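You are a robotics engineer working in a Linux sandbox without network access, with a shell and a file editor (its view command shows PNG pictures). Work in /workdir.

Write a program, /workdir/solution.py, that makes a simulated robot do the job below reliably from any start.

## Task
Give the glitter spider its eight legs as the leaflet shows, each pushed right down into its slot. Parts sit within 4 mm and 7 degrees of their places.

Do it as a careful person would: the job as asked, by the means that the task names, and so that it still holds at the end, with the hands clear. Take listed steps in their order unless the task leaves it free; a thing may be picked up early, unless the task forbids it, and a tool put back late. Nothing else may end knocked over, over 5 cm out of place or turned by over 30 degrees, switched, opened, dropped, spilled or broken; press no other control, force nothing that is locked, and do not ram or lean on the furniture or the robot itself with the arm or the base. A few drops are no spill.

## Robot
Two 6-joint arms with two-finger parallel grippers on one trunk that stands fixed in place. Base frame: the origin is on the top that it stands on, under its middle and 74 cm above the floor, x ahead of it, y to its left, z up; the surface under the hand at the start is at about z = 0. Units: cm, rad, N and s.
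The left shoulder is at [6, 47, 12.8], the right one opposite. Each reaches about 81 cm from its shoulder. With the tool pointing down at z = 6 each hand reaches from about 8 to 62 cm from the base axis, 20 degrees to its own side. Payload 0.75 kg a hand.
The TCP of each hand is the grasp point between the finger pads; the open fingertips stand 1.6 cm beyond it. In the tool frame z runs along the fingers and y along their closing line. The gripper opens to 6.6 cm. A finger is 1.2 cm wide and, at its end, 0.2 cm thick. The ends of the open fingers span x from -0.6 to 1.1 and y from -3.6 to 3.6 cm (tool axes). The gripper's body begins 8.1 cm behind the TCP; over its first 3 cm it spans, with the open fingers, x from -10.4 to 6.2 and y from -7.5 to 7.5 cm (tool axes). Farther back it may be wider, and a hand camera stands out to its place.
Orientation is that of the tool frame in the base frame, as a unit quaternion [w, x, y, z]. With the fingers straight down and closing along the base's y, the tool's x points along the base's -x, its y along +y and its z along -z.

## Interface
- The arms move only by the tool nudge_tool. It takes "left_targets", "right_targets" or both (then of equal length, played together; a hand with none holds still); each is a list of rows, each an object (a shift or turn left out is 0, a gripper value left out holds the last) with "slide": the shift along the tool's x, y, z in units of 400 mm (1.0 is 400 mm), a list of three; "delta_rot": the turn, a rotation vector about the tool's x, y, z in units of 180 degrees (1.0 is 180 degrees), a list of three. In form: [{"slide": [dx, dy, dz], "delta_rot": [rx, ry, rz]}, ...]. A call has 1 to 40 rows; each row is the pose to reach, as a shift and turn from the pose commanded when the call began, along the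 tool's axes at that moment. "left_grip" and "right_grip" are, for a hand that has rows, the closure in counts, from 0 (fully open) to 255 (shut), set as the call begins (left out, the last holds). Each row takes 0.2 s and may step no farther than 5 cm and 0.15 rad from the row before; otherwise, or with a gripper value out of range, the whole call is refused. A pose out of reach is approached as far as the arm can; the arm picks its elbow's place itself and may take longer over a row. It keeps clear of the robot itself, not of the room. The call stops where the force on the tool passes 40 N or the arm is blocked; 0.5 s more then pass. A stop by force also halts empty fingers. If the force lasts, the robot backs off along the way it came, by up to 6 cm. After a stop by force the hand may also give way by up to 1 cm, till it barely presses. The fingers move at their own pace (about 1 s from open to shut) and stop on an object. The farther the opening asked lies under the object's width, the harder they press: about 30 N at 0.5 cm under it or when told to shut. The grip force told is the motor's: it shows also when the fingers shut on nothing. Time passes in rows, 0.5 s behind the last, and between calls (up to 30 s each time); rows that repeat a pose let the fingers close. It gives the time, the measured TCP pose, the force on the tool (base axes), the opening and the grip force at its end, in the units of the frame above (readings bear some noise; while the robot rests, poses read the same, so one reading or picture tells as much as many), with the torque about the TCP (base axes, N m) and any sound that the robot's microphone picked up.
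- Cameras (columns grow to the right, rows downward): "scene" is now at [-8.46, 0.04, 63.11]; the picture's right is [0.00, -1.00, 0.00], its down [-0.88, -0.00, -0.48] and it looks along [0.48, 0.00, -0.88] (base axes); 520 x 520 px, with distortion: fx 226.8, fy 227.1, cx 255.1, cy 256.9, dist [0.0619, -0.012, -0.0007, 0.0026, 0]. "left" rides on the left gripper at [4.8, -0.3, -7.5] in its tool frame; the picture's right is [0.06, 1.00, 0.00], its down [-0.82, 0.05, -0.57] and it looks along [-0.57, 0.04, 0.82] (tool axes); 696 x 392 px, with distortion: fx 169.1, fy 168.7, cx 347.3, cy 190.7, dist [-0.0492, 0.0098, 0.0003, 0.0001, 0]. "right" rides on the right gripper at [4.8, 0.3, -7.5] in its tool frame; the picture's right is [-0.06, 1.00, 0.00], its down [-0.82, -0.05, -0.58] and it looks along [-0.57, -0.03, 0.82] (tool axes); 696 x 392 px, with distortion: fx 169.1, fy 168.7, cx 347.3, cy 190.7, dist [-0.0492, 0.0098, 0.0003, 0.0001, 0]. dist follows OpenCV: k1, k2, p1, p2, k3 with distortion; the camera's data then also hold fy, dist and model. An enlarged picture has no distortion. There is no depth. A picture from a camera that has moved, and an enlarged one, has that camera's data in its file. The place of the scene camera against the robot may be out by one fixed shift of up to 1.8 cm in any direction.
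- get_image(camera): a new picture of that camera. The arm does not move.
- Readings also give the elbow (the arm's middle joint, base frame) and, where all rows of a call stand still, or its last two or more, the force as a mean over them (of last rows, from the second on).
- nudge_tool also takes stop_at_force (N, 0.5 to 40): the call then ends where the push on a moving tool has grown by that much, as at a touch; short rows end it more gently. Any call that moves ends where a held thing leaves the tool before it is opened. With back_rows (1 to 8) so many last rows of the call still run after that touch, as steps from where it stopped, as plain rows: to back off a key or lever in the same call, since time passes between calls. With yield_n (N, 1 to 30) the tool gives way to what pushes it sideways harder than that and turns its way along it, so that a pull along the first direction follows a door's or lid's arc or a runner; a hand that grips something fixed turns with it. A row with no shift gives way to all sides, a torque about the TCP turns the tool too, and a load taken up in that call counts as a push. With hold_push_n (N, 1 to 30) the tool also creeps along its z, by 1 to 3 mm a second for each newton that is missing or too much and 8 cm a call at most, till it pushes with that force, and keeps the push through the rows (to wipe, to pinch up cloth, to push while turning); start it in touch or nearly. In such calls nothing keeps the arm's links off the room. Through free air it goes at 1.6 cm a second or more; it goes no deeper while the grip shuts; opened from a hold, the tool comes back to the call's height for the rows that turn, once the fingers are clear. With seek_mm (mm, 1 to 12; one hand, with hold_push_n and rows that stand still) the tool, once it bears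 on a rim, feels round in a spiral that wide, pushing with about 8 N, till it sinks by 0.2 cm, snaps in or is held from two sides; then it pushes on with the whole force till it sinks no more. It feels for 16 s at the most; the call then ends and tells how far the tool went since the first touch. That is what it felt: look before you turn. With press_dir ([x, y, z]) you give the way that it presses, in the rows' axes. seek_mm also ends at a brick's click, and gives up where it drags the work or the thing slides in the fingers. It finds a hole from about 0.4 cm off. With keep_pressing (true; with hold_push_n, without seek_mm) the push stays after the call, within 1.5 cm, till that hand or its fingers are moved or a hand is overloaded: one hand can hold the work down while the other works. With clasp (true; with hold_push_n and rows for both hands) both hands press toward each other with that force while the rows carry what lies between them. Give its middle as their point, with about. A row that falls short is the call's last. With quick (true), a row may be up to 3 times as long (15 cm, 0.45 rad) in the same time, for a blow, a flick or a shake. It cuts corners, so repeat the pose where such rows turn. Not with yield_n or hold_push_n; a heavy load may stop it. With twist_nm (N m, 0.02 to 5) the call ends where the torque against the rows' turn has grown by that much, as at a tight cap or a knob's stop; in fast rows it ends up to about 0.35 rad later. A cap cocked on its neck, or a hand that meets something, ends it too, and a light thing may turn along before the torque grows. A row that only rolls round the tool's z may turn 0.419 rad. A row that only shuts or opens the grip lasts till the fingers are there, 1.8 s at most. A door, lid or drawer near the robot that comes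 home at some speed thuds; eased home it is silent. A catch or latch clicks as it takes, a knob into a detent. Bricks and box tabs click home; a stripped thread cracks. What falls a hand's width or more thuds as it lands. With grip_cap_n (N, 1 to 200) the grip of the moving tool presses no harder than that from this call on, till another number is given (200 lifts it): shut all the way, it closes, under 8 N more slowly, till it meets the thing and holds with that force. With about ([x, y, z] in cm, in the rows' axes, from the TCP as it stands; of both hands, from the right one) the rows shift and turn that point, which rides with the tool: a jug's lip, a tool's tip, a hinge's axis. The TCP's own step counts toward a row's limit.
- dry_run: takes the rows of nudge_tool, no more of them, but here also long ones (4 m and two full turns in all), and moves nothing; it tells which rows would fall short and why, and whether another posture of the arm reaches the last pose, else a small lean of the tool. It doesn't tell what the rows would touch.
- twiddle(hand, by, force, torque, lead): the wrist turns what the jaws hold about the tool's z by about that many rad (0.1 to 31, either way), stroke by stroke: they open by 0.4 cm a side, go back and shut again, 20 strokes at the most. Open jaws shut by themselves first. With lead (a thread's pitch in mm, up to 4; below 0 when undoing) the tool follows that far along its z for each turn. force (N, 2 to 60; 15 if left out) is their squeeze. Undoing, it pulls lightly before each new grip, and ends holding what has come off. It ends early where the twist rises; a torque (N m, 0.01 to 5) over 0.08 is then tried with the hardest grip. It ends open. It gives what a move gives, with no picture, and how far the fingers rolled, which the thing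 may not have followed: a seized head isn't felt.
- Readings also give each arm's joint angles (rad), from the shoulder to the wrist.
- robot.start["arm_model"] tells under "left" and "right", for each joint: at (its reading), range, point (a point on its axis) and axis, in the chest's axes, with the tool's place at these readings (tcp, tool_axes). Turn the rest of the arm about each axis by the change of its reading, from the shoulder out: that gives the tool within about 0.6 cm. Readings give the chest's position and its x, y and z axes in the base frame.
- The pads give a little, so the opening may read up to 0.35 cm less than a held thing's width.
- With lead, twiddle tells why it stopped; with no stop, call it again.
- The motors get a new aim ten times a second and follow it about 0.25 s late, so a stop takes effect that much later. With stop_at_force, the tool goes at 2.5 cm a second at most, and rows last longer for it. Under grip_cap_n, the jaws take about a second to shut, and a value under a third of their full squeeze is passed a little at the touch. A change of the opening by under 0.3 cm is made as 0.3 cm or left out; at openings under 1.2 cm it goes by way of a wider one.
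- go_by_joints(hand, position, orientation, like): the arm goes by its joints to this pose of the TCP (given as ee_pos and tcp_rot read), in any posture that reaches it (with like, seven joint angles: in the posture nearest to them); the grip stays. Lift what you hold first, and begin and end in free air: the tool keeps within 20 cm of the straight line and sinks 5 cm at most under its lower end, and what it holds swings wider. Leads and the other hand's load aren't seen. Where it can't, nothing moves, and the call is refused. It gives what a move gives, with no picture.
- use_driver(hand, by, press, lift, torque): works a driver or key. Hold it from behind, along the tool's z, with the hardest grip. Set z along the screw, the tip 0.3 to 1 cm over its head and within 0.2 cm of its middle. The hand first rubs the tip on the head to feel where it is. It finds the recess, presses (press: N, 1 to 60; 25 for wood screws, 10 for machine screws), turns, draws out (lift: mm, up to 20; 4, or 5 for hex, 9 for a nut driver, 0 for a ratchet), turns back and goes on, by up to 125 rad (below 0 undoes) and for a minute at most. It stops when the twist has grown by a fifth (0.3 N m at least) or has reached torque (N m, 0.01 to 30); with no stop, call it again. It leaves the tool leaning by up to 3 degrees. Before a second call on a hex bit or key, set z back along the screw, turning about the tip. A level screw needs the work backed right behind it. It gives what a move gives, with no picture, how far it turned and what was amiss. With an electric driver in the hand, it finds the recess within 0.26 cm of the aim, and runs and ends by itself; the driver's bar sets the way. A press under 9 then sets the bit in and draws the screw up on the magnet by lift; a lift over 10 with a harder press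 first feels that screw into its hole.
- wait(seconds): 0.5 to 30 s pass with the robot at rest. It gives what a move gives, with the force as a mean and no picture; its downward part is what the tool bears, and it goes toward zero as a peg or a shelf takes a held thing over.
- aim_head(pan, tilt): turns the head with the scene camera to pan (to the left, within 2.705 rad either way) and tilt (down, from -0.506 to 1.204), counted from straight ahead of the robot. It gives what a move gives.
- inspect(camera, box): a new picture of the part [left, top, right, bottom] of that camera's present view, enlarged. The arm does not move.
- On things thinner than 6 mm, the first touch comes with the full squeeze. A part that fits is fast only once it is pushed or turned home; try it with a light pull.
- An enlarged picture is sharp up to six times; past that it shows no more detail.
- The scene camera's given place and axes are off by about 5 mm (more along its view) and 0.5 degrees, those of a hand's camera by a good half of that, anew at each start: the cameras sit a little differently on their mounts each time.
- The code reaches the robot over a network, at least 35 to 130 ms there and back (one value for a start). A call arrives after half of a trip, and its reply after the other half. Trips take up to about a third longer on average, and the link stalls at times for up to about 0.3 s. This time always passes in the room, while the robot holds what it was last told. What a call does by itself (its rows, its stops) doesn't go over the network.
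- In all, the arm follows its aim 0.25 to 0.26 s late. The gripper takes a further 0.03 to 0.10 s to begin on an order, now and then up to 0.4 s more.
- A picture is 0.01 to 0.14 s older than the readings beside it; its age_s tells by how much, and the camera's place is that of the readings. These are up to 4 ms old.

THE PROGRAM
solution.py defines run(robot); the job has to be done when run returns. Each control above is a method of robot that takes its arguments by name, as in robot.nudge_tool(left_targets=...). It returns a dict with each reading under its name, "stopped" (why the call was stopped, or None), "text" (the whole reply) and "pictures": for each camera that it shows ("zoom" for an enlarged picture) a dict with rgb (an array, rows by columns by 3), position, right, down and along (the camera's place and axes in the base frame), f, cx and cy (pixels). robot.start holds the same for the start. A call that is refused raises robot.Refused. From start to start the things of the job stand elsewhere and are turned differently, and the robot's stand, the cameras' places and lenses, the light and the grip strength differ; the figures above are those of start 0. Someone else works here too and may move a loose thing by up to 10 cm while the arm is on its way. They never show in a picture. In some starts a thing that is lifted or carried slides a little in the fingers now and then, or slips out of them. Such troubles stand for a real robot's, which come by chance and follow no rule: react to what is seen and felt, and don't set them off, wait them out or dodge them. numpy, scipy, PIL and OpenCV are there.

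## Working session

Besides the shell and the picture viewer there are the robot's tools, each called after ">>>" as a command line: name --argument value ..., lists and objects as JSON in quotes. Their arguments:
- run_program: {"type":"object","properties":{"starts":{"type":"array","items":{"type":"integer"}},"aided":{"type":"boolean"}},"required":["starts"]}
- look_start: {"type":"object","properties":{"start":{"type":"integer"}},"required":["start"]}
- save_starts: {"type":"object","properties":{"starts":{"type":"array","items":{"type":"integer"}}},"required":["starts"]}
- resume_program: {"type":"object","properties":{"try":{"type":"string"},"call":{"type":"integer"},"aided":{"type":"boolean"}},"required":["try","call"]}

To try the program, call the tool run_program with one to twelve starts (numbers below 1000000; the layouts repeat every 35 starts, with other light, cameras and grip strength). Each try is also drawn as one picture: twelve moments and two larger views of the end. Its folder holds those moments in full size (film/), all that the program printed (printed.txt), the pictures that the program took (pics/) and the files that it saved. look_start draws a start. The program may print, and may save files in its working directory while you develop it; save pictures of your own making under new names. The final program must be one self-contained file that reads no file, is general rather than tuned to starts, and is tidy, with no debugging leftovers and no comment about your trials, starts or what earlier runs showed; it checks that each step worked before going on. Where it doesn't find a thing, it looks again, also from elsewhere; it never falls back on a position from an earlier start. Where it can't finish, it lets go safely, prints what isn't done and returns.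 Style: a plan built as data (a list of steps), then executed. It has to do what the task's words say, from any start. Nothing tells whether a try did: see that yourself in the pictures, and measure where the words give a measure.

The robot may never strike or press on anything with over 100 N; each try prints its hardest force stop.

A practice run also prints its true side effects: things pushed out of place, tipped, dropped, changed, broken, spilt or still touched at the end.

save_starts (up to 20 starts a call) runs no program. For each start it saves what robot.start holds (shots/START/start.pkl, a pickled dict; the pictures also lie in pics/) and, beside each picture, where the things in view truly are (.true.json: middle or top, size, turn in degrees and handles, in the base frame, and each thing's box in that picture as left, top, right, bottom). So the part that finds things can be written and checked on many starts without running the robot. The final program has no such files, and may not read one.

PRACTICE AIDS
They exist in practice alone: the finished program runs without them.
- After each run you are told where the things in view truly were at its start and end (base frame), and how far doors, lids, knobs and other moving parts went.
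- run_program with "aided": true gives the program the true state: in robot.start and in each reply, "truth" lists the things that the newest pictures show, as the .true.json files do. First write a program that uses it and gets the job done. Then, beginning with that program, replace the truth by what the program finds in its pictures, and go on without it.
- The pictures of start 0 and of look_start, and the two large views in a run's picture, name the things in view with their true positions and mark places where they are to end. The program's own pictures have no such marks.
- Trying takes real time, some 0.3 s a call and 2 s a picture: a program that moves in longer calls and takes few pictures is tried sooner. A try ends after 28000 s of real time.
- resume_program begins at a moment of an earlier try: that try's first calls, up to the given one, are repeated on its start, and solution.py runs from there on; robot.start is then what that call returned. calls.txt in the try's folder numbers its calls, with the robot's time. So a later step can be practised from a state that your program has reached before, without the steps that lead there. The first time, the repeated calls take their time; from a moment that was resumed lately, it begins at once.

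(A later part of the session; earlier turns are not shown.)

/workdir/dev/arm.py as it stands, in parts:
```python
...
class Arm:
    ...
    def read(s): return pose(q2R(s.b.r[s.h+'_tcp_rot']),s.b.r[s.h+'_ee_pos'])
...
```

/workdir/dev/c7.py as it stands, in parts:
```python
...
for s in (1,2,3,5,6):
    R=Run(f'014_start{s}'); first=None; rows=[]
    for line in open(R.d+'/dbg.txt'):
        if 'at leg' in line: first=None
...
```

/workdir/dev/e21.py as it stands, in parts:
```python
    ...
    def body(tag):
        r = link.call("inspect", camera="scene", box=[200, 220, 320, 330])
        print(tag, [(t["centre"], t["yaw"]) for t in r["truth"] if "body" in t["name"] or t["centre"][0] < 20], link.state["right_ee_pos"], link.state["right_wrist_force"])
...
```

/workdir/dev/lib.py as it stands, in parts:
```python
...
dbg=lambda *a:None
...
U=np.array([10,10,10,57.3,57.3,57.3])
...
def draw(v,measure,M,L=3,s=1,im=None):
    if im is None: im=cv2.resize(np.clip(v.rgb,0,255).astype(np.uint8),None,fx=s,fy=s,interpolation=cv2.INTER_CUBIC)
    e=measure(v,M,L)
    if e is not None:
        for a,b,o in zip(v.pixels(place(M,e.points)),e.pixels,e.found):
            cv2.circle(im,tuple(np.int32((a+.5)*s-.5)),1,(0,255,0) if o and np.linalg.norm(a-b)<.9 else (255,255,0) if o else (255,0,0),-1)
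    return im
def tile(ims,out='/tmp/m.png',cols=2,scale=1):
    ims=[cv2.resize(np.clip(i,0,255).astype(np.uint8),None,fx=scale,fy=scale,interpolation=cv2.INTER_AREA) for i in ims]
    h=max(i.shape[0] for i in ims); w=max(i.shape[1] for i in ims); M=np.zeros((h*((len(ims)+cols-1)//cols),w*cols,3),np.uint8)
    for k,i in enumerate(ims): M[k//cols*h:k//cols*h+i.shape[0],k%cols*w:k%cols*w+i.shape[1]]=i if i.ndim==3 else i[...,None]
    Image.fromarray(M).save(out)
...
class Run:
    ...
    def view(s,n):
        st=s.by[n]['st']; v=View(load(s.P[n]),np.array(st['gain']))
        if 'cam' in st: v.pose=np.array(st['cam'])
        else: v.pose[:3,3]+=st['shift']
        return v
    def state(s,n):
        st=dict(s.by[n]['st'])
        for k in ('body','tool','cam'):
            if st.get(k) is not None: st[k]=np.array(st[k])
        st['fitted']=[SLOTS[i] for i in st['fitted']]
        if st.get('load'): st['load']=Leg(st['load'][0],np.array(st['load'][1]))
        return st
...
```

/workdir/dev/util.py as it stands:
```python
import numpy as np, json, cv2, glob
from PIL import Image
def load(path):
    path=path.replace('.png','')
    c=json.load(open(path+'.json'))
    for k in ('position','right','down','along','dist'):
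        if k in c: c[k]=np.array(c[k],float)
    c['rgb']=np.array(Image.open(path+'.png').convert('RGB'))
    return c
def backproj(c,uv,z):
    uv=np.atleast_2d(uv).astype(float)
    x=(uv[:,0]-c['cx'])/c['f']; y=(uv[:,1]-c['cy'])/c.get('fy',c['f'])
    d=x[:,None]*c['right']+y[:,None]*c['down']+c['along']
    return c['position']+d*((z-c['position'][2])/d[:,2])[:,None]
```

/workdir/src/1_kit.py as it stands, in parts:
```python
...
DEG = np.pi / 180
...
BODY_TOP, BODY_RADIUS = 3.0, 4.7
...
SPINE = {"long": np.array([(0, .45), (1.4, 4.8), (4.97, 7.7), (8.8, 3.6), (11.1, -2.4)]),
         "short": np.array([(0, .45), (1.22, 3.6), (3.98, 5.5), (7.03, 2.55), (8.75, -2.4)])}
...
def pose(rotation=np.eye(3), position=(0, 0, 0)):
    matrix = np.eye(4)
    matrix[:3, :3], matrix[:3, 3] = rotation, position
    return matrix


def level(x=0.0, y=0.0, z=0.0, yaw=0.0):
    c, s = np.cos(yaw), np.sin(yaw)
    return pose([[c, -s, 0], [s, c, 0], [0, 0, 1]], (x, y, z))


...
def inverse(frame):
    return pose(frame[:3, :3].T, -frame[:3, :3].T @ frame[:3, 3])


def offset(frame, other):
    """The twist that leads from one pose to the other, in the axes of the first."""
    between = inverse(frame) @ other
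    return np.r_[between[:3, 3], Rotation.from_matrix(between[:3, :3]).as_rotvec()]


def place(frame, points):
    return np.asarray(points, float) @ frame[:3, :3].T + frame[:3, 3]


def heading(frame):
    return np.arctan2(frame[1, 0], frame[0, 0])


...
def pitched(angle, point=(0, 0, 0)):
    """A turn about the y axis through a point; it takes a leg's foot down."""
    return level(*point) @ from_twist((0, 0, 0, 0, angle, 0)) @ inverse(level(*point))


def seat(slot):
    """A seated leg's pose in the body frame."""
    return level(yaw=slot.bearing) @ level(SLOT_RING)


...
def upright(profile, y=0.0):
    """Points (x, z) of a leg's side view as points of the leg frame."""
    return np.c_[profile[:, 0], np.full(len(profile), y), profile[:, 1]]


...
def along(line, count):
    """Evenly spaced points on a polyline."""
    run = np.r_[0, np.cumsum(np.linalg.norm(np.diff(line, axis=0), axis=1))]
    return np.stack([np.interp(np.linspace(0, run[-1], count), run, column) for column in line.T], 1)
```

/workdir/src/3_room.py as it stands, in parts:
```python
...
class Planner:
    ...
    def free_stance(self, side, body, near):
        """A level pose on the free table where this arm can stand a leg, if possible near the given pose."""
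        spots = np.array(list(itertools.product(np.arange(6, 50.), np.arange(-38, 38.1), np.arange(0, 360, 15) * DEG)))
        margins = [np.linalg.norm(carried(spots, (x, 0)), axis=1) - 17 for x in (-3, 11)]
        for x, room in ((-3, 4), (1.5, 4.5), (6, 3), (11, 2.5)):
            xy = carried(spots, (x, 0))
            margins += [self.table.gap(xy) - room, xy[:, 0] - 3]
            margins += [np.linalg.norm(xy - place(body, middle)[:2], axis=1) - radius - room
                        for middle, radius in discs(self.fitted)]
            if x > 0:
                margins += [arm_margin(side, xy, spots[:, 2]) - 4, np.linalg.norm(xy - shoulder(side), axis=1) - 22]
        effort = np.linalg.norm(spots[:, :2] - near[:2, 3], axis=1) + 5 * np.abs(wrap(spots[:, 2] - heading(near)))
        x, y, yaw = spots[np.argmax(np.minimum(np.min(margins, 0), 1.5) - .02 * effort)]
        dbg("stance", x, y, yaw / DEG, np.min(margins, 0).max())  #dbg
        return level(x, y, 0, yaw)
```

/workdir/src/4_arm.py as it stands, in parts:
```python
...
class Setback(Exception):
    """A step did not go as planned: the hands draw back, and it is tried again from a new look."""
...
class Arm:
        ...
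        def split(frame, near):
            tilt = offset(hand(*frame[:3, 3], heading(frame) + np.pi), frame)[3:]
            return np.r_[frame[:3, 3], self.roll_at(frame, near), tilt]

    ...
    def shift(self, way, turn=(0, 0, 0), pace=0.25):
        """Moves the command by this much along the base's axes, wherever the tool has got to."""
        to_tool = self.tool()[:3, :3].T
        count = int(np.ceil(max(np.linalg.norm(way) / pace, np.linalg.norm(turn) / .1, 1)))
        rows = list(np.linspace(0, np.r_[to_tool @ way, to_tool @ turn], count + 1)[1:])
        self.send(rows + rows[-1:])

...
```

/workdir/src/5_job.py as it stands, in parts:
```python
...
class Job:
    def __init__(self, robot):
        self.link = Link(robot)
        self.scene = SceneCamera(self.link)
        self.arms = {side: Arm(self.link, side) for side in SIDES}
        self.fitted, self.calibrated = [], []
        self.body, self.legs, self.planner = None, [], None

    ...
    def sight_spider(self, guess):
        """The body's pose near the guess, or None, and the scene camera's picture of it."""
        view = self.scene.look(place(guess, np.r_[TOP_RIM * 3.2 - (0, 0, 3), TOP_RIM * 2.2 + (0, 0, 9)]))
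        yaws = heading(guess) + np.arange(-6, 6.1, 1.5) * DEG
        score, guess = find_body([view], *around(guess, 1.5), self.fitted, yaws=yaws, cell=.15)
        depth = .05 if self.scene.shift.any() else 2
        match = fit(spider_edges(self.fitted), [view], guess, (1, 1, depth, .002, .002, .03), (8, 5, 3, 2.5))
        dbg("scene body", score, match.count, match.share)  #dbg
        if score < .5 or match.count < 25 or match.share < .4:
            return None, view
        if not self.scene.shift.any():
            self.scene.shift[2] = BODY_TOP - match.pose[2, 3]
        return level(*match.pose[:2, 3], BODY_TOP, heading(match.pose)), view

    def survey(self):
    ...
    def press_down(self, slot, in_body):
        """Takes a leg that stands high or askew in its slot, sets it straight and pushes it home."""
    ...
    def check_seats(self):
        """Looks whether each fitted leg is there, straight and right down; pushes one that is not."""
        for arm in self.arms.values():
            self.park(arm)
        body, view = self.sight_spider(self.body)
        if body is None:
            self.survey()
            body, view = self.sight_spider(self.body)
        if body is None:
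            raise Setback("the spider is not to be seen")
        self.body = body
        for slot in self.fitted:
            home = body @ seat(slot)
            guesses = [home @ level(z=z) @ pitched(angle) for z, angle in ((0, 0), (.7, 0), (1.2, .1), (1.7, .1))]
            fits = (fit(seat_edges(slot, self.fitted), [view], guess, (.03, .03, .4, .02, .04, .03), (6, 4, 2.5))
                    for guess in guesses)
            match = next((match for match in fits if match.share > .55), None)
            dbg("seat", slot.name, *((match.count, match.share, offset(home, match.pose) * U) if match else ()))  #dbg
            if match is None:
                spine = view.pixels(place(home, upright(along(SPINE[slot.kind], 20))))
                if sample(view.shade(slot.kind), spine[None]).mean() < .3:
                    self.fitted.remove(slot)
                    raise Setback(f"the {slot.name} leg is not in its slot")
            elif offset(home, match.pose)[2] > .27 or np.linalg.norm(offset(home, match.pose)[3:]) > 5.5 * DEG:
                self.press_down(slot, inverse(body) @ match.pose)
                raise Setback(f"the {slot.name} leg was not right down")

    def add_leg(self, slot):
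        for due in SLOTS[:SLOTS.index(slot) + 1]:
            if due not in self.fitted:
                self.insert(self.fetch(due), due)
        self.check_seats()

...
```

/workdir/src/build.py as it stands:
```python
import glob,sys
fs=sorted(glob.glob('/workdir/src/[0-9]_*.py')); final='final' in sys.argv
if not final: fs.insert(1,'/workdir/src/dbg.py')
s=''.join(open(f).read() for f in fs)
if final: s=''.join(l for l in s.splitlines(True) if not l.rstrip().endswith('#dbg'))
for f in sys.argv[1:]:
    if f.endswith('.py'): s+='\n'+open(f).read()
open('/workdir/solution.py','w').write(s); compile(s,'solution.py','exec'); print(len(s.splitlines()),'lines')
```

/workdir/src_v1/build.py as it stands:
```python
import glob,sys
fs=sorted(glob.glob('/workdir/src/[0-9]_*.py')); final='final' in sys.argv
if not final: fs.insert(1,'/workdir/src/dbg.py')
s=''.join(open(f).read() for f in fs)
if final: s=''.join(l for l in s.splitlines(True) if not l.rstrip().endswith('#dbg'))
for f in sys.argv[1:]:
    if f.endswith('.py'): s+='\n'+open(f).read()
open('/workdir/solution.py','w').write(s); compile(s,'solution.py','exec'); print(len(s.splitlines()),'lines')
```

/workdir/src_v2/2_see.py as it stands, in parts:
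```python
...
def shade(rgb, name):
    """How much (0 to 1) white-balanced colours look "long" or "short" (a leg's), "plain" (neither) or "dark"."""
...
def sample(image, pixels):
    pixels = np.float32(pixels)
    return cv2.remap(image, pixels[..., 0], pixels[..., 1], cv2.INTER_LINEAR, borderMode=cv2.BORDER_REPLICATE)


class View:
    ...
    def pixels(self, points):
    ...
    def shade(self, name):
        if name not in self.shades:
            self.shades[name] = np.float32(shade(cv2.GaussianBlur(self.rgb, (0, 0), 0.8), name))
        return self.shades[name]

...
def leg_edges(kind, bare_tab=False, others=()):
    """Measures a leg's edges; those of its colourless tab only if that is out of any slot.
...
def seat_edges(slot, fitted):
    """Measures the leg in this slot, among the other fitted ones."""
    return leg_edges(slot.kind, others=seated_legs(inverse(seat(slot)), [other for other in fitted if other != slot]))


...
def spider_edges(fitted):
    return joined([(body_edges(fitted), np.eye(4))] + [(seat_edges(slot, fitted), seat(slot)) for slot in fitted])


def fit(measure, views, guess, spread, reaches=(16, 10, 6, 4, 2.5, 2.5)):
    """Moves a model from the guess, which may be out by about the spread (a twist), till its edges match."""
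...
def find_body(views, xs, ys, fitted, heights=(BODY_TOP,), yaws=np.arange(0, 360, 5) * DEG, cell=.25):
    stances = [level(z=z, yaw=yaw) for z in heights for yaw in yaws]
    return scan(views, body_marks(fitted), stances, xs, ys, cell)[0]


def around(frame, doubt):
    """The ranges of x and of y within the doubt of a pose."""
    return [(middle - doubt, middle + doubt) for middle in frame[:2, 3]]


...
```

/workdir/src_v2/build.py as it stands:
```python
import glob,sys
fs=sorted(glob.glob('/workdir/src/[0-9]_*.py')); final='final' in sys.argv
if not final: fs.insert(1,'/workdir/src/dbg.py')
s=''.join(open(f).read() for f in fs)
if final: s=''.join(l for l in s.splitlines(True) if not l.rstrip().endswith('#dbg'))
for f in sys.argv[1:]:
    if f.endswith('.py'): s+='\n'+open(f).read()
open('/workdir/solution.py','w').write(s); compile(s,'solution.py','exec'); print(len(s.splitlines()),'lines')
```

View /tmp/m.png

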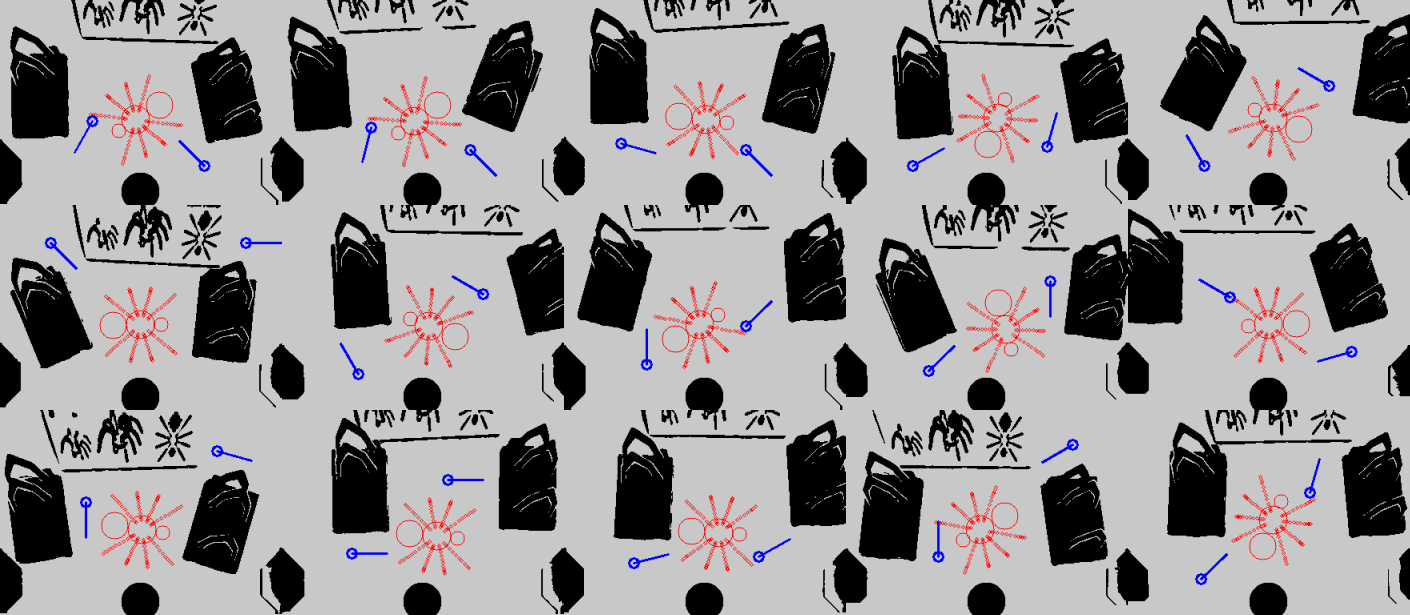

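```bash
cd /workdir && sed -i 's/margins += \[self.table.gap(xy) - room, xy\[:, 0\] - 3\]/margins += [self.table.gap(xy) - room, xy[:, 0] - 3, 38 - xy[:, 0]]/; s/np.arange(6, 50.), np.arange(-38, 38.1)/np.arange(6, 36.), np.arange(-38, 38.1)/' src/3_room.py && cd dev && cat > d1.py <<'E'
from lib import *
for s in (1,3,5,6):
    R=Run(f'014_start{s}'); rows=[]; B=[]
    for line in open(R.d+'/dbg.txt'):
        if 'scene body' not in line: continue
        n=int(line[1:line.index(']')]); st=R.state(n)
        if not st['fitted'] or (s==5 and n>300) or (s==6 and n>420): continue
        v=R.view(n); g=st['body']; F=st['fitted']
        sc,g=find_body([v],*around(g,1.5),F,yaws=heading(g)+np.arange(-6,6.1,1.5)*DEG,cell=.15)
        m=fit(spider_edges(F),[v],g,(1,1,.05,.002,.002,.03),(8,5,3,2.5)); body=level(*m.pose[:2,3],3,heading(m.pose)); B.append((sc,m.share))
        for slot in F:
            home=body@seat(slot); f=fit(seat_edges(slot,F),[v],home,(.03,.03,.4,.02,.04,.03),(6,4,2.5)); rows.append(np.r_[f.share,f.count,offset(home,f.pose)[2:]*U[2:]])
            if f.share<.6 or abs(rows[-1][2])>1.8 or np.linalg.norm(rows[-1][3:])>3: print(' ',s,n,slot.name,rows[-1])
    rows=np.array(rows); print(s,len(rows),np.min(B,0),'min',rows.min(0),'max',rows.max(0))
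E
time python3 d1.py
```

```text
  1 139 rear left [  0.76 147.     3.48  -0.01   0.27  -0.1 ]
  1 191 rear left [  0.81 150.     3.35   0.     0.31   0.01]
  1 191 rear right [ 0.57 89.    0.73 -0.36  1.85  0.57]
  1 250 rear left [  0.87 149.     4.5   -0.     0.17  -1.1 ]
  1 250 rear right [ 0.84 87.    2.46  0.14 -0.24 -1.77]
  1 250 third left [ 0.57 89.    2.43 -0.16 -0.33  0.17]
  1 299 rear left [  0.83 154.     4.01   0.04   0.21  -0.56]
  1 299 rear right [ 0.63 93.    3.28  0.19  0.36  0.1 ]
  1 299 third left [ 0.51 81.    2.7   0.08 -0.04  0.37]
  1 299 third right [ 0.62 72.    2.91 -0.18  0.67 -1.37]
  1 326 rear left [  0.78 152.     4.41   0.03   0.21  -0.78]
  1 326 third left [ 0.52 79.    2.49  0.02 -0.1   0.31]
  1 326 third right [ 0.61 62.    3.07 -0.23  0.28 -1.39]
  1 336 rear left [  0.83 154.     4.02   0.02   0.2   -0.65]
  1 336 rear right [  0.6  100.     1.92  -0.43   3.73  -0.04]
  1 336 third left [ 0.47 72.    3.23  0.25  0.29  0.34]
  1 336 third right [ 0.86 80.    2.32 -0.14  1.19 -1.43]
  1 346 rear left [  0.78 156.     4.33   0.05   0.23  -0.75]
  1 346 third left [ 0.51 73.    3.19  0.29  0.23  0.37]
  1 346 third right [ 0.64 65.    2.94 -0.19  0.24 -1.36]
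  1 385 rear left [  0.81 151.     4.05   0.02   0.18  -0.67]
  1 385 rear right [  0.87 102.     2.45  -0.12   1.76  -0.  ]
  1 385 third left [ 0.49 70.    3.06  0.15  0.06  0.3 ]
  1 385 third right [ 0.84 68.    3.51  0.11  0.43  0.15]
  1 385 second right [ 0.33 53.    2.31 -0.06  1.1  -1.27]
  1 435 rear left [  0.83 149.     5.7    0.02   0.21   0.29]
  1 435 rear right [  0.86 101.     3.36  -0.59   3.16   0.49]
  1 435 third left [ 0.48 69.    4.16 -0.12 -0.19  1.68]
  1 435 third right [ 0.81 64.    3.64 -0.07  0.9   0.58]
  1 435 second right [ 0.33 53.    3.62 -0.12  0.55  0.06]
  1 435 front left [  0.89 152.     4.41   0.3   -0.05   0.13]
  1 490 rear left [  0.79 147.     5.24   0.03   0.23   0.25]
  1 490 rear right [ 0.62 97.    2.46 -0.62  3.16  0.53]
  1 490 third left [ 0.44 64.    3.78 -0.01 -0.19  0.55]
  1 490 third right [ 0.89 77.    3.67  0.16  1.13  0.8 ]
  1 490 second right [ 0.38 45.    6.78 -0.25  0.54 -0.86]
  1 490 front left [  0.87 154.     3.4    0.49  -0.62   0.64]
  1 490 front right [  0.92 186.     6.95   0.02   0.43   1.32]
1 40 [0.85 0.65] min [ 0.33 45.    0.73 -0.62 -0.62 -1.77] max [  0.92 186.     6.95   0.49   3.73   1.68]
  3 122 rear left [  0.85 159.     1.82   0.08   0.25   0.34]
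  3 177 rear left [  0.79 157.     3.22  -0.1    0.54  -0.12]
  3 177 rear right [  0.93 164.     3.59   0.21   0.5    0.17]
  3 227 third left [  0.97 128.     2.56  -0.6    0.43   1.71]
  3 258 third left [  0.96 133.     2.57  -0.62   0.44   1.58]
  3 268 third left [  0.96 134.     2.65  -0.57   0.43   1.73]
  3 302 rear left [  0.77 154.     2.61  -0.05   0.54   0.51]
  3 302 third left [  0.93 129.     4.17  -0.47   0.52   2.44]
  3 302 third right [ 0.66 82.    2.07  0.3   0.12 -0.57]
  3 352 rear right [  0.99 142.     2.12   0.22   0.33  -0.66]
  3 352 third left [  0.93 123.     2.33  -0.6    0.38   0.76]
  3 352 third right [ 0.52 71.    2.42  0.35  0.23 -0.7 ]
  3 352 second left [ 0.41 59.    0.8  -0.36  0.47 -1.9 ]
  3 400 rear left [  0.85 153.     3.3    0.1    0.39   0.39]
  3 400 rear right [  0.95 160.     1.86   0.01  -0.39  -0.1 ]
  3 400 third left [  0.92 121.     4.43  -0.29   0.36   1.96]
  3 400 third right [ 0.66 95.    2.82  0.27  0.08  0.22]
  3 400 second left [ 0.48 66.    2.98 -0.2   0.44  0.98]
  3 400 second right [  0.94 136.     4.41   0.3    0.21   1.31]
  3 426 rear left [  0.82 159.     3.64  -0.03   0.51   0.36]
  3 426 rear right [  1.   163.     2.59   0.16   0.12  -0.08]
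  3 426 third left [  0.89 130.     4.99  -0.48   0.46   2.17]
  3 426 third right [ 0.66 83.    2.8   0.32  0.14  0.22]
  3 426 second left [ 0.48 69.    3.02 -0.22  0.34  1.1 ]
  3 426 second right [  0.95 143.     4.39   0.32   0.18   1.36]
  3 459 rear left [  0.81 150.     2.08  -0.11   0.43  -0.11]
  3 459 rear right [  0.91 165.     3.02   0.23   0.39  -0.79]
  3 459 third left [  0.86 126.     2.79  -0.38   0.4    0.93]
  3 459 third right [ 0.59 70.    3.05  0.24  0.11 -0.73]
  3 459 second left [ 0.44 61.    1.49 -0.43  0.51  0.04]
  3 459 second right [  0.96 139.     4.4    0.25   0.12  -1.47]
  3 459 front left [ 0.87 97.    4.74 -0.36  0.82 -1.19]
  3 485 rear left [  0.84 157.     2.22  -0.17   0.5   -0.2 ]
  3 485 rear right [  0.95 166.     2.64   0.21   0.37  -0.79]
  3 485 third left [  0.86 126.     2.77  -0.42   0.4    0.93]
  3 485 third right [ 0.6  75.    2.83  0.2   0.13 -0.73]
  3 485 second left [ 0.4  61.    1.39 -0.46  0.48 -0.01]
  3 485 second right [  0.96 144.     4.26   0.25   0.07  -1.4 ]
  3 485 front left [ 0.94 99.    1.81  0.15  1.35 -1.04]
  3 493 rear right [  0.87 143.     3.4    0.32   0.4   -0.78]
  3 493 third left [  0.83 117.     2.57  -0.36   0.36   0.9 ]
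  3 493 third right [ 0.46 63.    3.57  0.47  0.23 -0.86]
  3 493 second left [ 0.43 63.    1.54 -0.4   0.32  0.18]
  3 493 second right [  0.95 145.     5.     0.37   0.25  -1.7 ]
  3 493 front left [  0.85 101.     0.85   0.66   3.02  -1.04]
  3 499 rear right [  0.94 111.     7.     0.84   1.54  -0.65]
  3 499 third left [  0.86 121.     2.05  -0.39   0.3    0.49]
  3 499 third right [ 0.45 57.    3.48  0.47  0.25 -0.79]
  3 499 second left [ 0.44 70.    1.53 -0.41  0.37  0.27]
  3 499 second right [  0.99 152.     4.93   0.36   0.21  -1.62]
  3 507 rear left [  0.81 157.     2.31  -0.21   0.58  -0.28]
  3 507 rear right [  0.93 140.     3.12   0.27   0.39  -0.74]
  3 507 third left [  0.81 108.     2.72  -0.49   0.44   0.92]
  3 507 third right [ 0.47 64.    3.68  0.44  0.28 -0.95]
  3 507 second left [ 0.45 65.    1.71 -0.37  0.39  0.49]
  3 507 second right [  0.95 138.     5.02   0.4    0.23  -1.67]
  3 507 front left [  0.85 101.     0.95   0.74   2.87  -0.84]
  3 513 rear left [  0.8  160.     2.    -0.16   0.51  -0.25]
  3 513 rear right [  0.88 151.     2.57   0.19   0.12  -0.72]
  3 513 third left [  0.84 119.     2.17  -0.53   0.38   0.41]
  3 513 third right [ 0.49 69.    3.2   0.31  0.09 -0.93]
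  3 513 second left [ 0.42 64.    1.53 -0.48  0.39  0.17]
  3 513 second right [  0.99 144.     4.99   0.39   0.25  -1.67]
  3 513 front left [  0.89 100.    -0.61   1.06   3.71  -0.91]
3 75 [0.85 0.67] min [ 0.4  57.   -0.61 -0.62 -0.39 -1.9 ] max [  1.   174.     7.     1.06   3.71   2.44]
  5 133 rear left [  0.84 168.     2.18  -0.19   0.64  -0.02]
  5 185 rear left [  0.87 156.     3.39   0.03   0.42  -0.18]
  5 185 rear right [  0.95 162.     4.03   0.28   0.56   0.18]
  5 236 third left [  0.97 128.     1.94  -0.57   0.5    2.95]
  5 246 third left [  0.94 131.     2.02  -0.64   0.51   2.67]
  5 256 third left [  0.96 133.     2.32  -0.59   0.48   2.7 ]
  5 266 third left [  0.97 128.     1.81  -0.66   0.44   2.33]
5 15 [0.86 0.7 ] min [  0.8  128.    -0.01  -0.66   0.13  -0.74] max [  0.99 168.     4.03   0.28   0.64   2.95]
  6 122 rear left [  0.83 166.     1.97  -0.32   0.78  -0.39]
  6 171 rear left [  0.86 160.     4.14  -0.22   0.65  -0.75]
  6 171 rear right [  0.83 155.     4.31   0.21   0.54   0.52]
  6 222 rear left [  0.87 159.     3.48  -0.31   1.02  -0.52]
  6 222 rear right [  0.83 154.     3.05   0.28   0.6    0.06]
  6 222 third left [  0.86 106.     2.7   -0.06  -0.     1.32]
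  6 243 rear left [  0.86 163.     2.21  -0.13   0.55  -0.53]
  6 243 rear right [  0.79 152.     2.89   0.18   0.43  -0.04]
  6 243 third left [  0.91 106.     2.7   -0.13   0.11   1.25]
  6 310 third left [  0.83 104.     1.84  -0.21   0.26   1.36]
  6 310 third right [  0.93 129.     2.9    0.52   0.36  -1.38]
  6 360 rear left [  0.85 161.     2.4   -0.25   0.62  -0.22]
  6 360 rear right [  0.77 164.     3.27   0.27   0.55  -0.63]
  6 360 third right [  0.94 124.     3.75   0.46   0.36  -2.13]
  6 360 second left [  0.96 138.     3.13  -0.4    0.17  -1.31]
  6 390 rear left [  0.85 161.     2.04  -0.18   0.43  -0.21]
  6 390 rear right [  0.83 154.     3.66   0.41   0.71  -0.57]
  6 390 third right [  0.96 120.     3.37   0.38   0.29  -1.87]
  6 390 second left [  0.96 138.     3.22  -0.4    0.18  -1.29]
  6 398 rear left [  0.92 156.     2.    -0.24   0.45  -0.12]
  6 398 rear right [  0.85 159.     3.17   0.31   0.67  -0.49]
  6 398 third right [  0.94 131.     3.48   0.4    0.38  -2.1 ]
  6 398 second left [  0.89 143.     3.26  -0.44   0.2   -1.15]
  6 404 rear right [  0.85 159.     3.     0.31   0.68  -0.48]
  6 404 third right [  0.94 125.     3.27   0.39   0.36  -2.15]
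  6 404 second left [  0.92 134.     2.79  -0.37   0.14  -1.19]
  6 412 rear left [  0.88 161.     2.03  -0.24   0.46  -0.1 ]
  6 412 rear right [  0.81 162.     3.06   0.17   0.47  -0.59]
  6 412 third right [  0.94 131.     3.38   0.4    0.37  -2.09]
  6 412 second left [  0.96 133.     3.1   -0.44   0.24  -1.08]
  6 418 rear left [  0.94 153.     2.16  -0.26   0.52  -0.11]
  6 418 rear right [  0.89 159.     3.23   0.31   0.69  -0.51]
  6 418 third right [  0.94 125.     3.53   0.39   0.4   -2.17]
  6 418 second left [  0.9  144.     3.3   -0.43   0.19  -1.16]
6 43 [0.84 0.7 ] min [  0.77 101.     0.96  -0.44  -0.    -2.17] max [  0.96 168.     4.31   0.52   1.02   1.36]
real	0m9.538s
user	0m9.507s
sys	0m0.187s
```

```bash
cd /workdir/dev && cat > d1.py <<'E'
from lib import *
for s in (1,3,5,6):
    R=Run(f'014_start{s}'); rows=[]; seen=set()
    for line in open(R.d+'/dbg.txt'):
        if 'scene body' not in line: continue
        n=int(line[1:line.index(']')]); st=R.state(n); F=st['fitted']
        if not F or (s==5 and n>300) or (s==6 and n>420) or len(F) in seen: continue
        seen.add(len(F)); v=R.view(n); g=st['body']
        sc,g=find_body([v],*around(g,1.5),F,yaws=heading(g)+np.arange(-6,6.1,1.5)*DEG,cell=.15)
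        m=fit(spider_edges(F),[v],g,(1,1,.5,.002,.002,.03),(8,5,3,2.5)); body=m.pose
        for slot in F:
            home=body@seat(slot); fs=[fit(seat_edges(slot,F),[v],home@level(z=z)@pitched(a),(.02,.02,.4,.015,.02,.02),(6,4,2.5)) for z,a in ((0,0),(.7,0),(1.2,.1),(1.7,.1))]
            f=fs[0]; alt=max([x.count for x in fs if offset(home,x.pose)[2]>.27],default=0)
            rows.append(np.r_[f.share,f.count,offset(home,f.pose)[2:]*U[2:],alt/f.count,(m.pose[2,3]-3)*10])
    rows=np.array(rows); print(s,len(rows),'min',np.round(rows.min(0),2),'max',np.round(rows.max(0),2))
    if s==1: im=None; [im:=draw(v,seat_edges(slot,F),body@seat(slot),2.5,2,im) for slot in F]; tile([im],cols=1)
E
time python3 d1.py
```

```text
1 28 min [ 0.32 46.   -0.81 -0.35 -0.23 -1.64  0.    5.21] max [  0.96 179.     1.74   0.32   0.74   1.21   1.05   7.69]
3 28 min [ 0.39 60.   -0.69 -0.6  -0.16 -1.74  0.   -0.  ] max [  1.   169.     2.8    0.57   1.97   2.08   1.09   3.29]
5 6 min [  0.81 130.     0.16  -0.55  -0.13  -0.61   0.    -1.3 ] max [  0.94 170.     2.43   0.02   0.39   2.49   0.98   4.8 ]
6 15 min [  0.78 104.    -0.23  -0.37  -0.06  -1.99   0.     0.78] max [  0.96 169.     3.05   0.47   1.08   1.48   1.13   6.82]
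real	0m8.182s
user	0m8.216s
sys	0m0.156s
```

View /tmp/m.png

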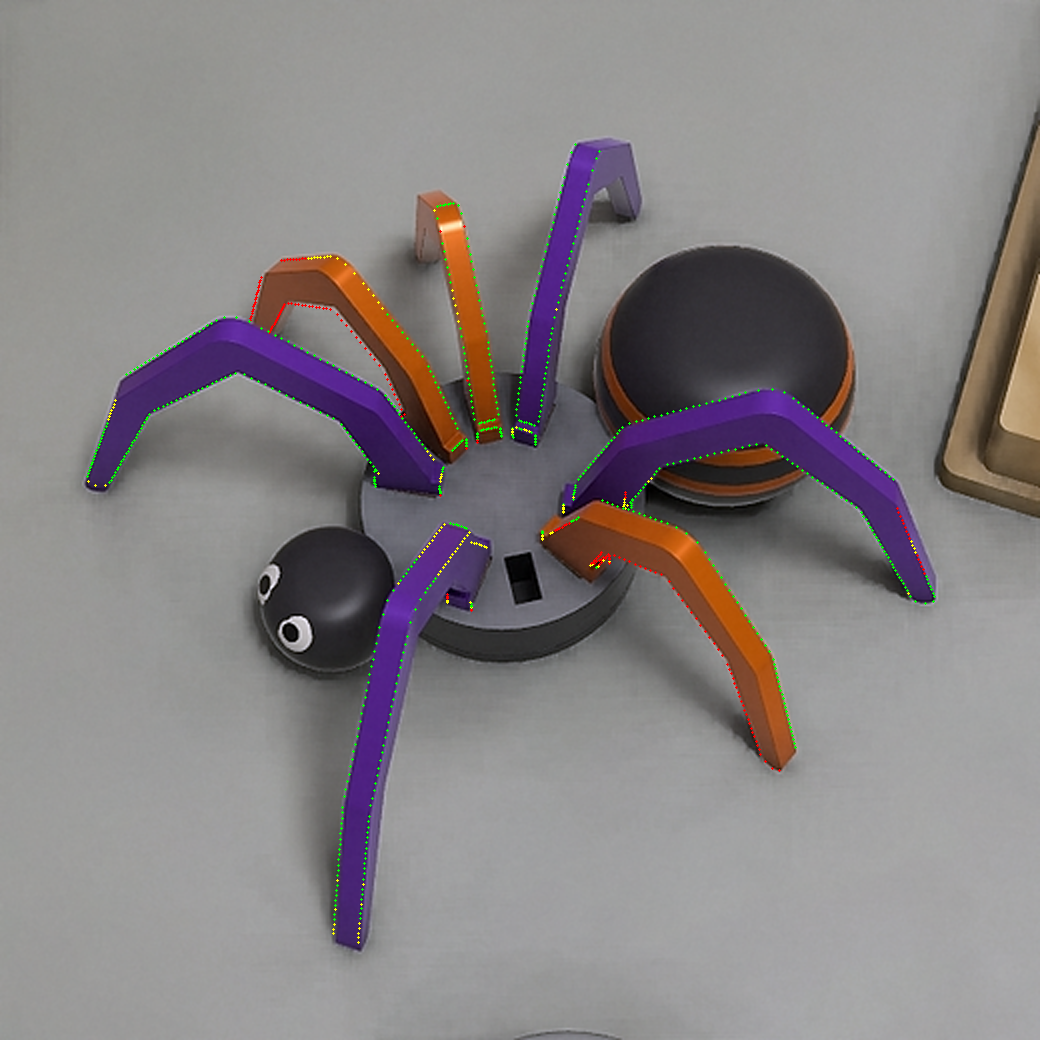

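```bash
cd /workdir && python3 - <<'E'
s=open('src/5_job.py').read()
s=s.replace('''        depth = .05 if self.scene.shift.any() else 2
        match = fit(spider_edges(self.fitted), [view], guess, (1, 1, depth, .002, .002, .03), (8, 5, 3, 2.5))
''','''        match = fit(spider_edges(self.fitted), [view], guess, (1, 1, 1.5, .002, .002, .03), (8, 5, 3, 2.5))
''')
s=s.replace('''        if not self.scene.shift.any():
            self.scene.shift[2] = BODY_TOP - match.pose[2, 3]
        return level(*match.pose[:2, 3], BODY_TOP, heading(match.pose)), view
''','''        way = match.pose[:3, 3] - view.pose[:3, 3] if self.scene.shift.any() else np.array([0, 0, 1.0])
        way *= (BODY_TOP - match.pose[2, 3]) / way[2]
        view.pose[:3, 3] += way
        if not self.scene.shift.any():
            self.scene.shift += way
        return level(*(match.pose[:3, 3] + way), heading(match.pose)), view
''')
a=s.index("        for slot in self.fitted:\n            home = body @ seat(slot)"); b=s.index("    def add_leg")
s=s[:a]+'''        for slot in self.fitted:
            home = body @ seat(slot)
            match, *higher = [fit(seat_edges(slot, self.fitted), [view], home @ level(z=z) @ pitched(angle),
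                                  (.02, .02, .4, .015, .02, .02), (6, 4, 2.5))
                              for z, angle in ((0, 0), (.7, 0), (1.2, .1), (1.7, .1))]
            match = max([match] + [other for other in higher if other.count > 1.3 * match.count], key=lambda m: m.count)
            miss, spine = offset(home, match.pose), place(match.pose, upright(along(SPINE[slot.kind], 20)))
            if slot == self.fitted[-1] or len(self.fitted) == 8 or miss[2] > .25: dbg("seat", slot.name, match.count, match.share, miss * U)  #dbg
            if match.share < .25 and sample(view.shade(slot.kind), view.pixels(spine)[None]).mean() < .2:
                self.fitted.remove(slot)
                raise Setback(f"the {slot.name} leg is not in its slot")
            if (miss[2] > .35 or np.linalg.norm(miss[3:]) > 6 * DEG) and self.pressed.count(slot) < 2:
                self.pressed.append(slot)
                self.press_down(slot, inverse(body) @ match.pose)
                raise Setback(f"the {slot.name} leg was not right down")

'''+s[b:]
s=s.replace("self.fitted, self.calibrated = [], []","self.fitted, self.pressed, self.calibrated = [], [], []")
open('src/5_job.py','w').write(s)
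E
python3 src/build.py
```

```text
1348 lines
```

>>> run_program --starts '[7,8]' --aided true

```text
start 7: the program ran to its end; ended at 686 s after 514 calls; force stops 0; side effects: none; picture: runs/017_start7/film.png
truly, at the start (base frame, cm): spider body middle [40.7, -10.7, 3.4], turned 179.0 degrees; long spider leg middle [26.2, -35.4, 7.0], turned -99.0 degrees; short spider leg middle [32.3, -35.1, 5.9], turned -99.0 degrees; long spider leg middle [38.1, -37.2, 7.0], turned -99.0 degrees; short spider leg middle [44.2, -36.9, 5.9], turned -99.0 degrees; short spider leg middle [25.6, 23.1, 5.9], turned 62.0 degrees; short spider leg middle [30.9, 20.3, 5.9], turned 62.0 degrees; long spider leg middle [36.8, 18.5, 7.0], turned 62.0 degrees; long spider leg middle [42.1, 15.7, 7.0], turned 62.0 degrees; spider parts board middle [34.0, 19.8, 2.1], turned -118.0 degrees; spider fittings board middle [35.0, -36.6, 2.1], turned -99.0 degrees; spider leaflet middle [62.4, -10.7, 13.3], turned -90.0 degrees
truly, at the end (base frame, cm): spider body middle [21.3, -3.3, 3.4], turned 153.0 degrees; long spider leg middle [24.1, -9.5, 5.8], turned -77.0 degrees; short spider leg middle [27.4, -6.4, 4.7], turned -44.0 degrees; long spider leg middle [20.4, 6.7, 5.8], turned 103.0 degrees; short spider leg middle [29.3, -2.6, 4.7], turned -9.0 degrees; short spider leg middle [17.1, 3.5, 4.7], turned 137.0 degrees; short spider leg middle [15.3, -0.2, 4.7], turned 171.0 degrees; long spider leg middle [14.6, -4.7, 5.8], turned -156.0 degrees; long spider leg middle [30.0, 1.8, 5.8], turned 23.0 degrees; spider fittings board middle [34.4, -37.0, 2.1], turned -97.0 degrees; spider parts board middle [33.3, 20.5, 2.1], turned -119.0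 degrees
Setback: the right hand does not see the body where it was.
All eight legs are in.

start 8: the program ran to its end; ended at 792 s after 570 calls; force stops 0; side effects: none; picture: runs/017_start8/film.png
truly, at the start (base frame, cm): spider body middle [34.3, 4.6, 3.4], turned 156.0 degrees; long spider leg middle [20.5, -24.3, 7.0], turned -97.0 degrees; short spider leg middle [26.6, -23.7, 5.9], turned -97.0 degrees; long spider leg middle [32.4, -25.6, 7.0], turned -97.0 degrees; short spider leg middle [38.5, -25.1, 5.9], turned -97.0 degrees; short spider leg middle [19.9, 26.4, 5.9], turned 102.0 degrees; short spider leg middle [25.8, 27.6, 5.9], turned 102.0 degrees; long spider leg middle [31.4, 30.1, 7.0], turned 102.0 degrees; long spider leg middle [37.2, 31.4, 7.0], turned 102.0 degrees; spider parts board middle [28.4, 29.3, 2.1], turned -78.0 degrees; spider fittings board middle [29.4, -25.2, 2.1], turned -97.0 degrees; spider leaflet middle [56.0, 6.6, 13.3], turned -93.0 degrees
truly, at the end (base frame, cm): spider body middle [21.0, -1.5, 3.4], turned -166.0 degrees; long spider leg middle [27.3, -4.2, 5.8], turned -35.0 degrees; short spider leg middle [14.4, -3.0, 4.7], turned -149.0 degrees; long spider leg middle [13.8, 5.5, 5.8], turned 144.0 degrees; short spider leg middle [13.4, 1.0, 4.7], turned 176.0 degrees; short spider leg middle [26.6, 4.3, 4.7], turned 31.0 degrees; short spider leg middle [27.6, 0.3, 4.7], turned -3.0 degrees; long spider leg middle [16.8, -6.9, 5.8], turned -116.0 degrees; long spider leg middle [24.2, 8.1, 5.8], turned 64.0 degrees; spider parts board middle [27.5, 30.0, 2.1], turned -79.0 degrees; spider fittings board middle [28.9, -25.6, 2.1], turned -96.0 degrees
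Setback: the left hand does not see the leg in its fingers.
Setback: the third left leg was not right down.
Setback: the third left leg was not right down.
All eight legs are in.
```

```bash
cd /workdir && cp -r src src_v3 && cat > dev/s.py <<'E'
import sys,glob,re,json,numpy as np
ctx=int(sys.argv[2]) if len(sys.argv)>2 else 1
for d in sorted(glob.glob(f'/workdir/runs/{sys.argv[1]}*'),key=lambda d:int(re.search(r'start(\d+)',d)[1])):
    L=open(d+'/dbg.txt').read().splitlines(); legs=[]; cur=None
    for l in L:
        if '== add_leg' in l: cur=dict(e=0,sw=0,z='',st=0); legs.append(cur)
        if cur is None: continue
        if '  enter' in l: cur['e']+=1
        if ' stance ' in l: cur['st']+=1
        m=re.search(r'swing (\S+)',l)
        if m: cur['sw']=max(cur['sw'],abs(float(m[1])))
        m=re.search(r'in\? \[(.*)\]',l)
        if m: cur['z']=m[1].split()[2]
    print(d.split('/')[-1],'slides',sum(' slide ' in l for l in L),'|',' '.join(f"e{c['e']}/s{c['sw']:.0f}/z{c['z']}"+'R'*c['st'] for c in legs),L[-1][:6])
    for i,l in enumerate(L):
        if 'SETBACK' in l or 'TEXT' in l:
            for k in L[max(0,i-ctx*('SETBACK' in l)):i+1]: print('    ',re.sub(r'\s+',' ',k)[:150])
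E
python3 dev/s.py 017 2
```

```text
017_start7 slides 2 | e9/s7/z-0.3 e5/s2/z0.6 e6/s3/z2.4 e4/s3/z2. e4/s5/z2.5 e5/s2/z1.6 e6/s5/z2.5 e4/s1/z0.6 [514] 
     [18] TEXT right hand out of reach, approached as far as the arm can: row 3 (row 3: the arm is stretched; short by 0.5 cm and 0.0 rad)
     [21] scene body 1.0 336 1.0
     [25] sight body 2 11 0.03 [12.9 0.5 -1.4 -0.2 -0.2 15.9]
     [25] SETBACK the right hand does not see the body where it was
     [26] TEXT right hand out of reach, approached as far as the arm can: row 3 (row 3: the arm is stretched; short by 1.1 cm and 0.0 rad)
017_start8 slides 1 | e6/s3/z1.4 e5/s2/z1.3 e7/s2/z1.8 e5/s4/z1.8 e5/s3/z2.1 e5/s2/z1.6 e5/s1/z1.2 e5/s1/z-3.9 [570] 
     [267] sight body 0.2 180 0.99 [ 0.2 0.2 0.3 -0.1 -0.2 -0.1]
     [267] sight load 24 1.0 [-0.1 0. 0.4 0.1 1.6 -0. ] swing 2.73 hand -1.3 true 1
     [267] SETBACK the left hand does not see the leg in its fingers
     [326] up [-1.8 -1.4 1. -0.5 0.8 -0.1] [-2.1 -5.7 13.8]
     [327] up [-1.7 -0.3 1.2 -0.2 0.6 0. ] [-1.4 -3.4 6.1]
     [331] SETBACK the third left leg was not right down
     [354] up [-1.1 -2.1 0.7 -0.4 0.4 -0. ] [-0.7 -2.7 6.7]
     [355] up [-0.8 -2. 0.9 -0.5 0.3 -0. ] [-0.6 -2.4 4.7]
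     [359] SETBACK the third left leg was not right down
```

View /workdir/runs/017_start8/film.png

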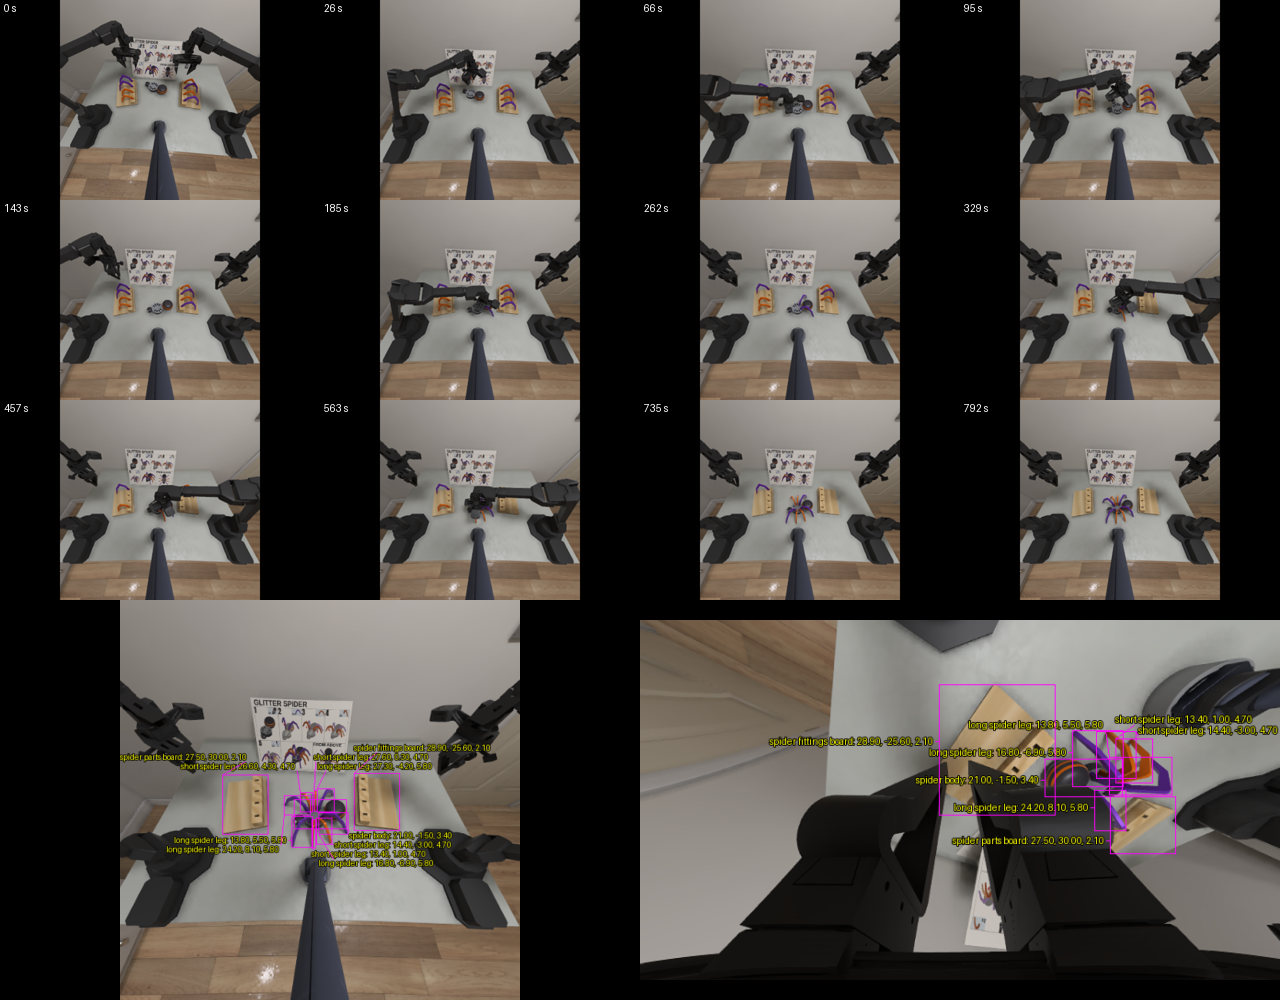

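```bash
cd /workdir && grep -h "seat " runs/017_start8/dbg.txt | tr -s ' ' | cut -c1-90 | sed -n 3,9p; grep -h "seat " runs/017_start7/dbg.txt | tr -s ' ' | tail -8 | cut -c1-90; grep -h "sight load" runs/017_start*/dbg.txt | awk '{print $4, $5}' | sort -n | head -8 | tr '\n' ';'; cd dev; python3 - <<'E'
from lib import *
R=Run('017_start8'); st=R.state(267); v=R.view(267); a=draw(v,leg_edges('short',True),st['tool']@st['load'].pose,4,1)
n=[int(l[1:l.index(']')]) for l in open(R.d+'/dbg.txt') if 'seat third left' in l][0]
st=R.state(n); v=R.view(n); F=st['fitted']; sc,g=find_body([v],*around(st['body'],1.5),F,yaws=heading(st['body'])+np.arange(-6,6.1,1.5)*DEG,cell=.15); m=fit(spider_edges(F),[v],g,(1,1,1.5,.002,.002,.03),(8,5,3,2.5))
b=draw(v,seat_edges(F[2],F),m.pose@seat(F[2]),4,2)[350:950,250:800]
tile([a,b])
E
```

```text
[239] seat third left 117 0.84 [-1.3 0.1 3.4 0.5 2.9 -0.2]
[309] seat third left 118 0.91 [-1.2 0. 4.7 0.7 3.1 -0.2]
[335] seat third left 125 0.87 [-1.3 -0.1 4.6 0.8 3.4 0.1]
[363] seat third left 121 0.88 [-1.2 0.1 4. 0.5 2.8 -0.1]
[363] seat third right 83 0.97 [-0. 0.1 -0.2 0.3 0.3 -0.2]
[414] seat second left 112 0.9 [-0. 0.1 -0.7 -0.6 0.3 -0.2]
[467] seat third left 94 0.71 [-0.6 0.1 5.6 0.8 3.2 -0.2]
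[514] seat rear left 157 0.91 [-1.4 0.5 -2.4 0.6 0.3 0.5]
[514] seat rear right 187 0.96 [-0. 0. 0.3 0. -0.4 -0.5]
[514] seat third left 116 0.94 [ 0. -0. -0.4 0.9 -0.9 0.6]
[514] seat third right 44 0.3 [ 0. -0.1 0.7 0. 0.6 0.5]
[514] seat second left 123 0.77 [-0. -0.2 0.1 0.7 0.4 1.2]
[514] seat second right 86 0.86 [-0. 0.2 1. 0.7 0.1 2.3]
[514] seat front left 139 0.73 [ 0.1 -0. 0.1 0.1 0.9 -0.6]
[514] seat front right 107 0.9 [-0. -0. 0.2 -0.2 1. 0.1]
24 1.0;30 1.0;31 1.0;31 1.0;31 1.0;31 1.0;34 1.0;45 0.69;
```

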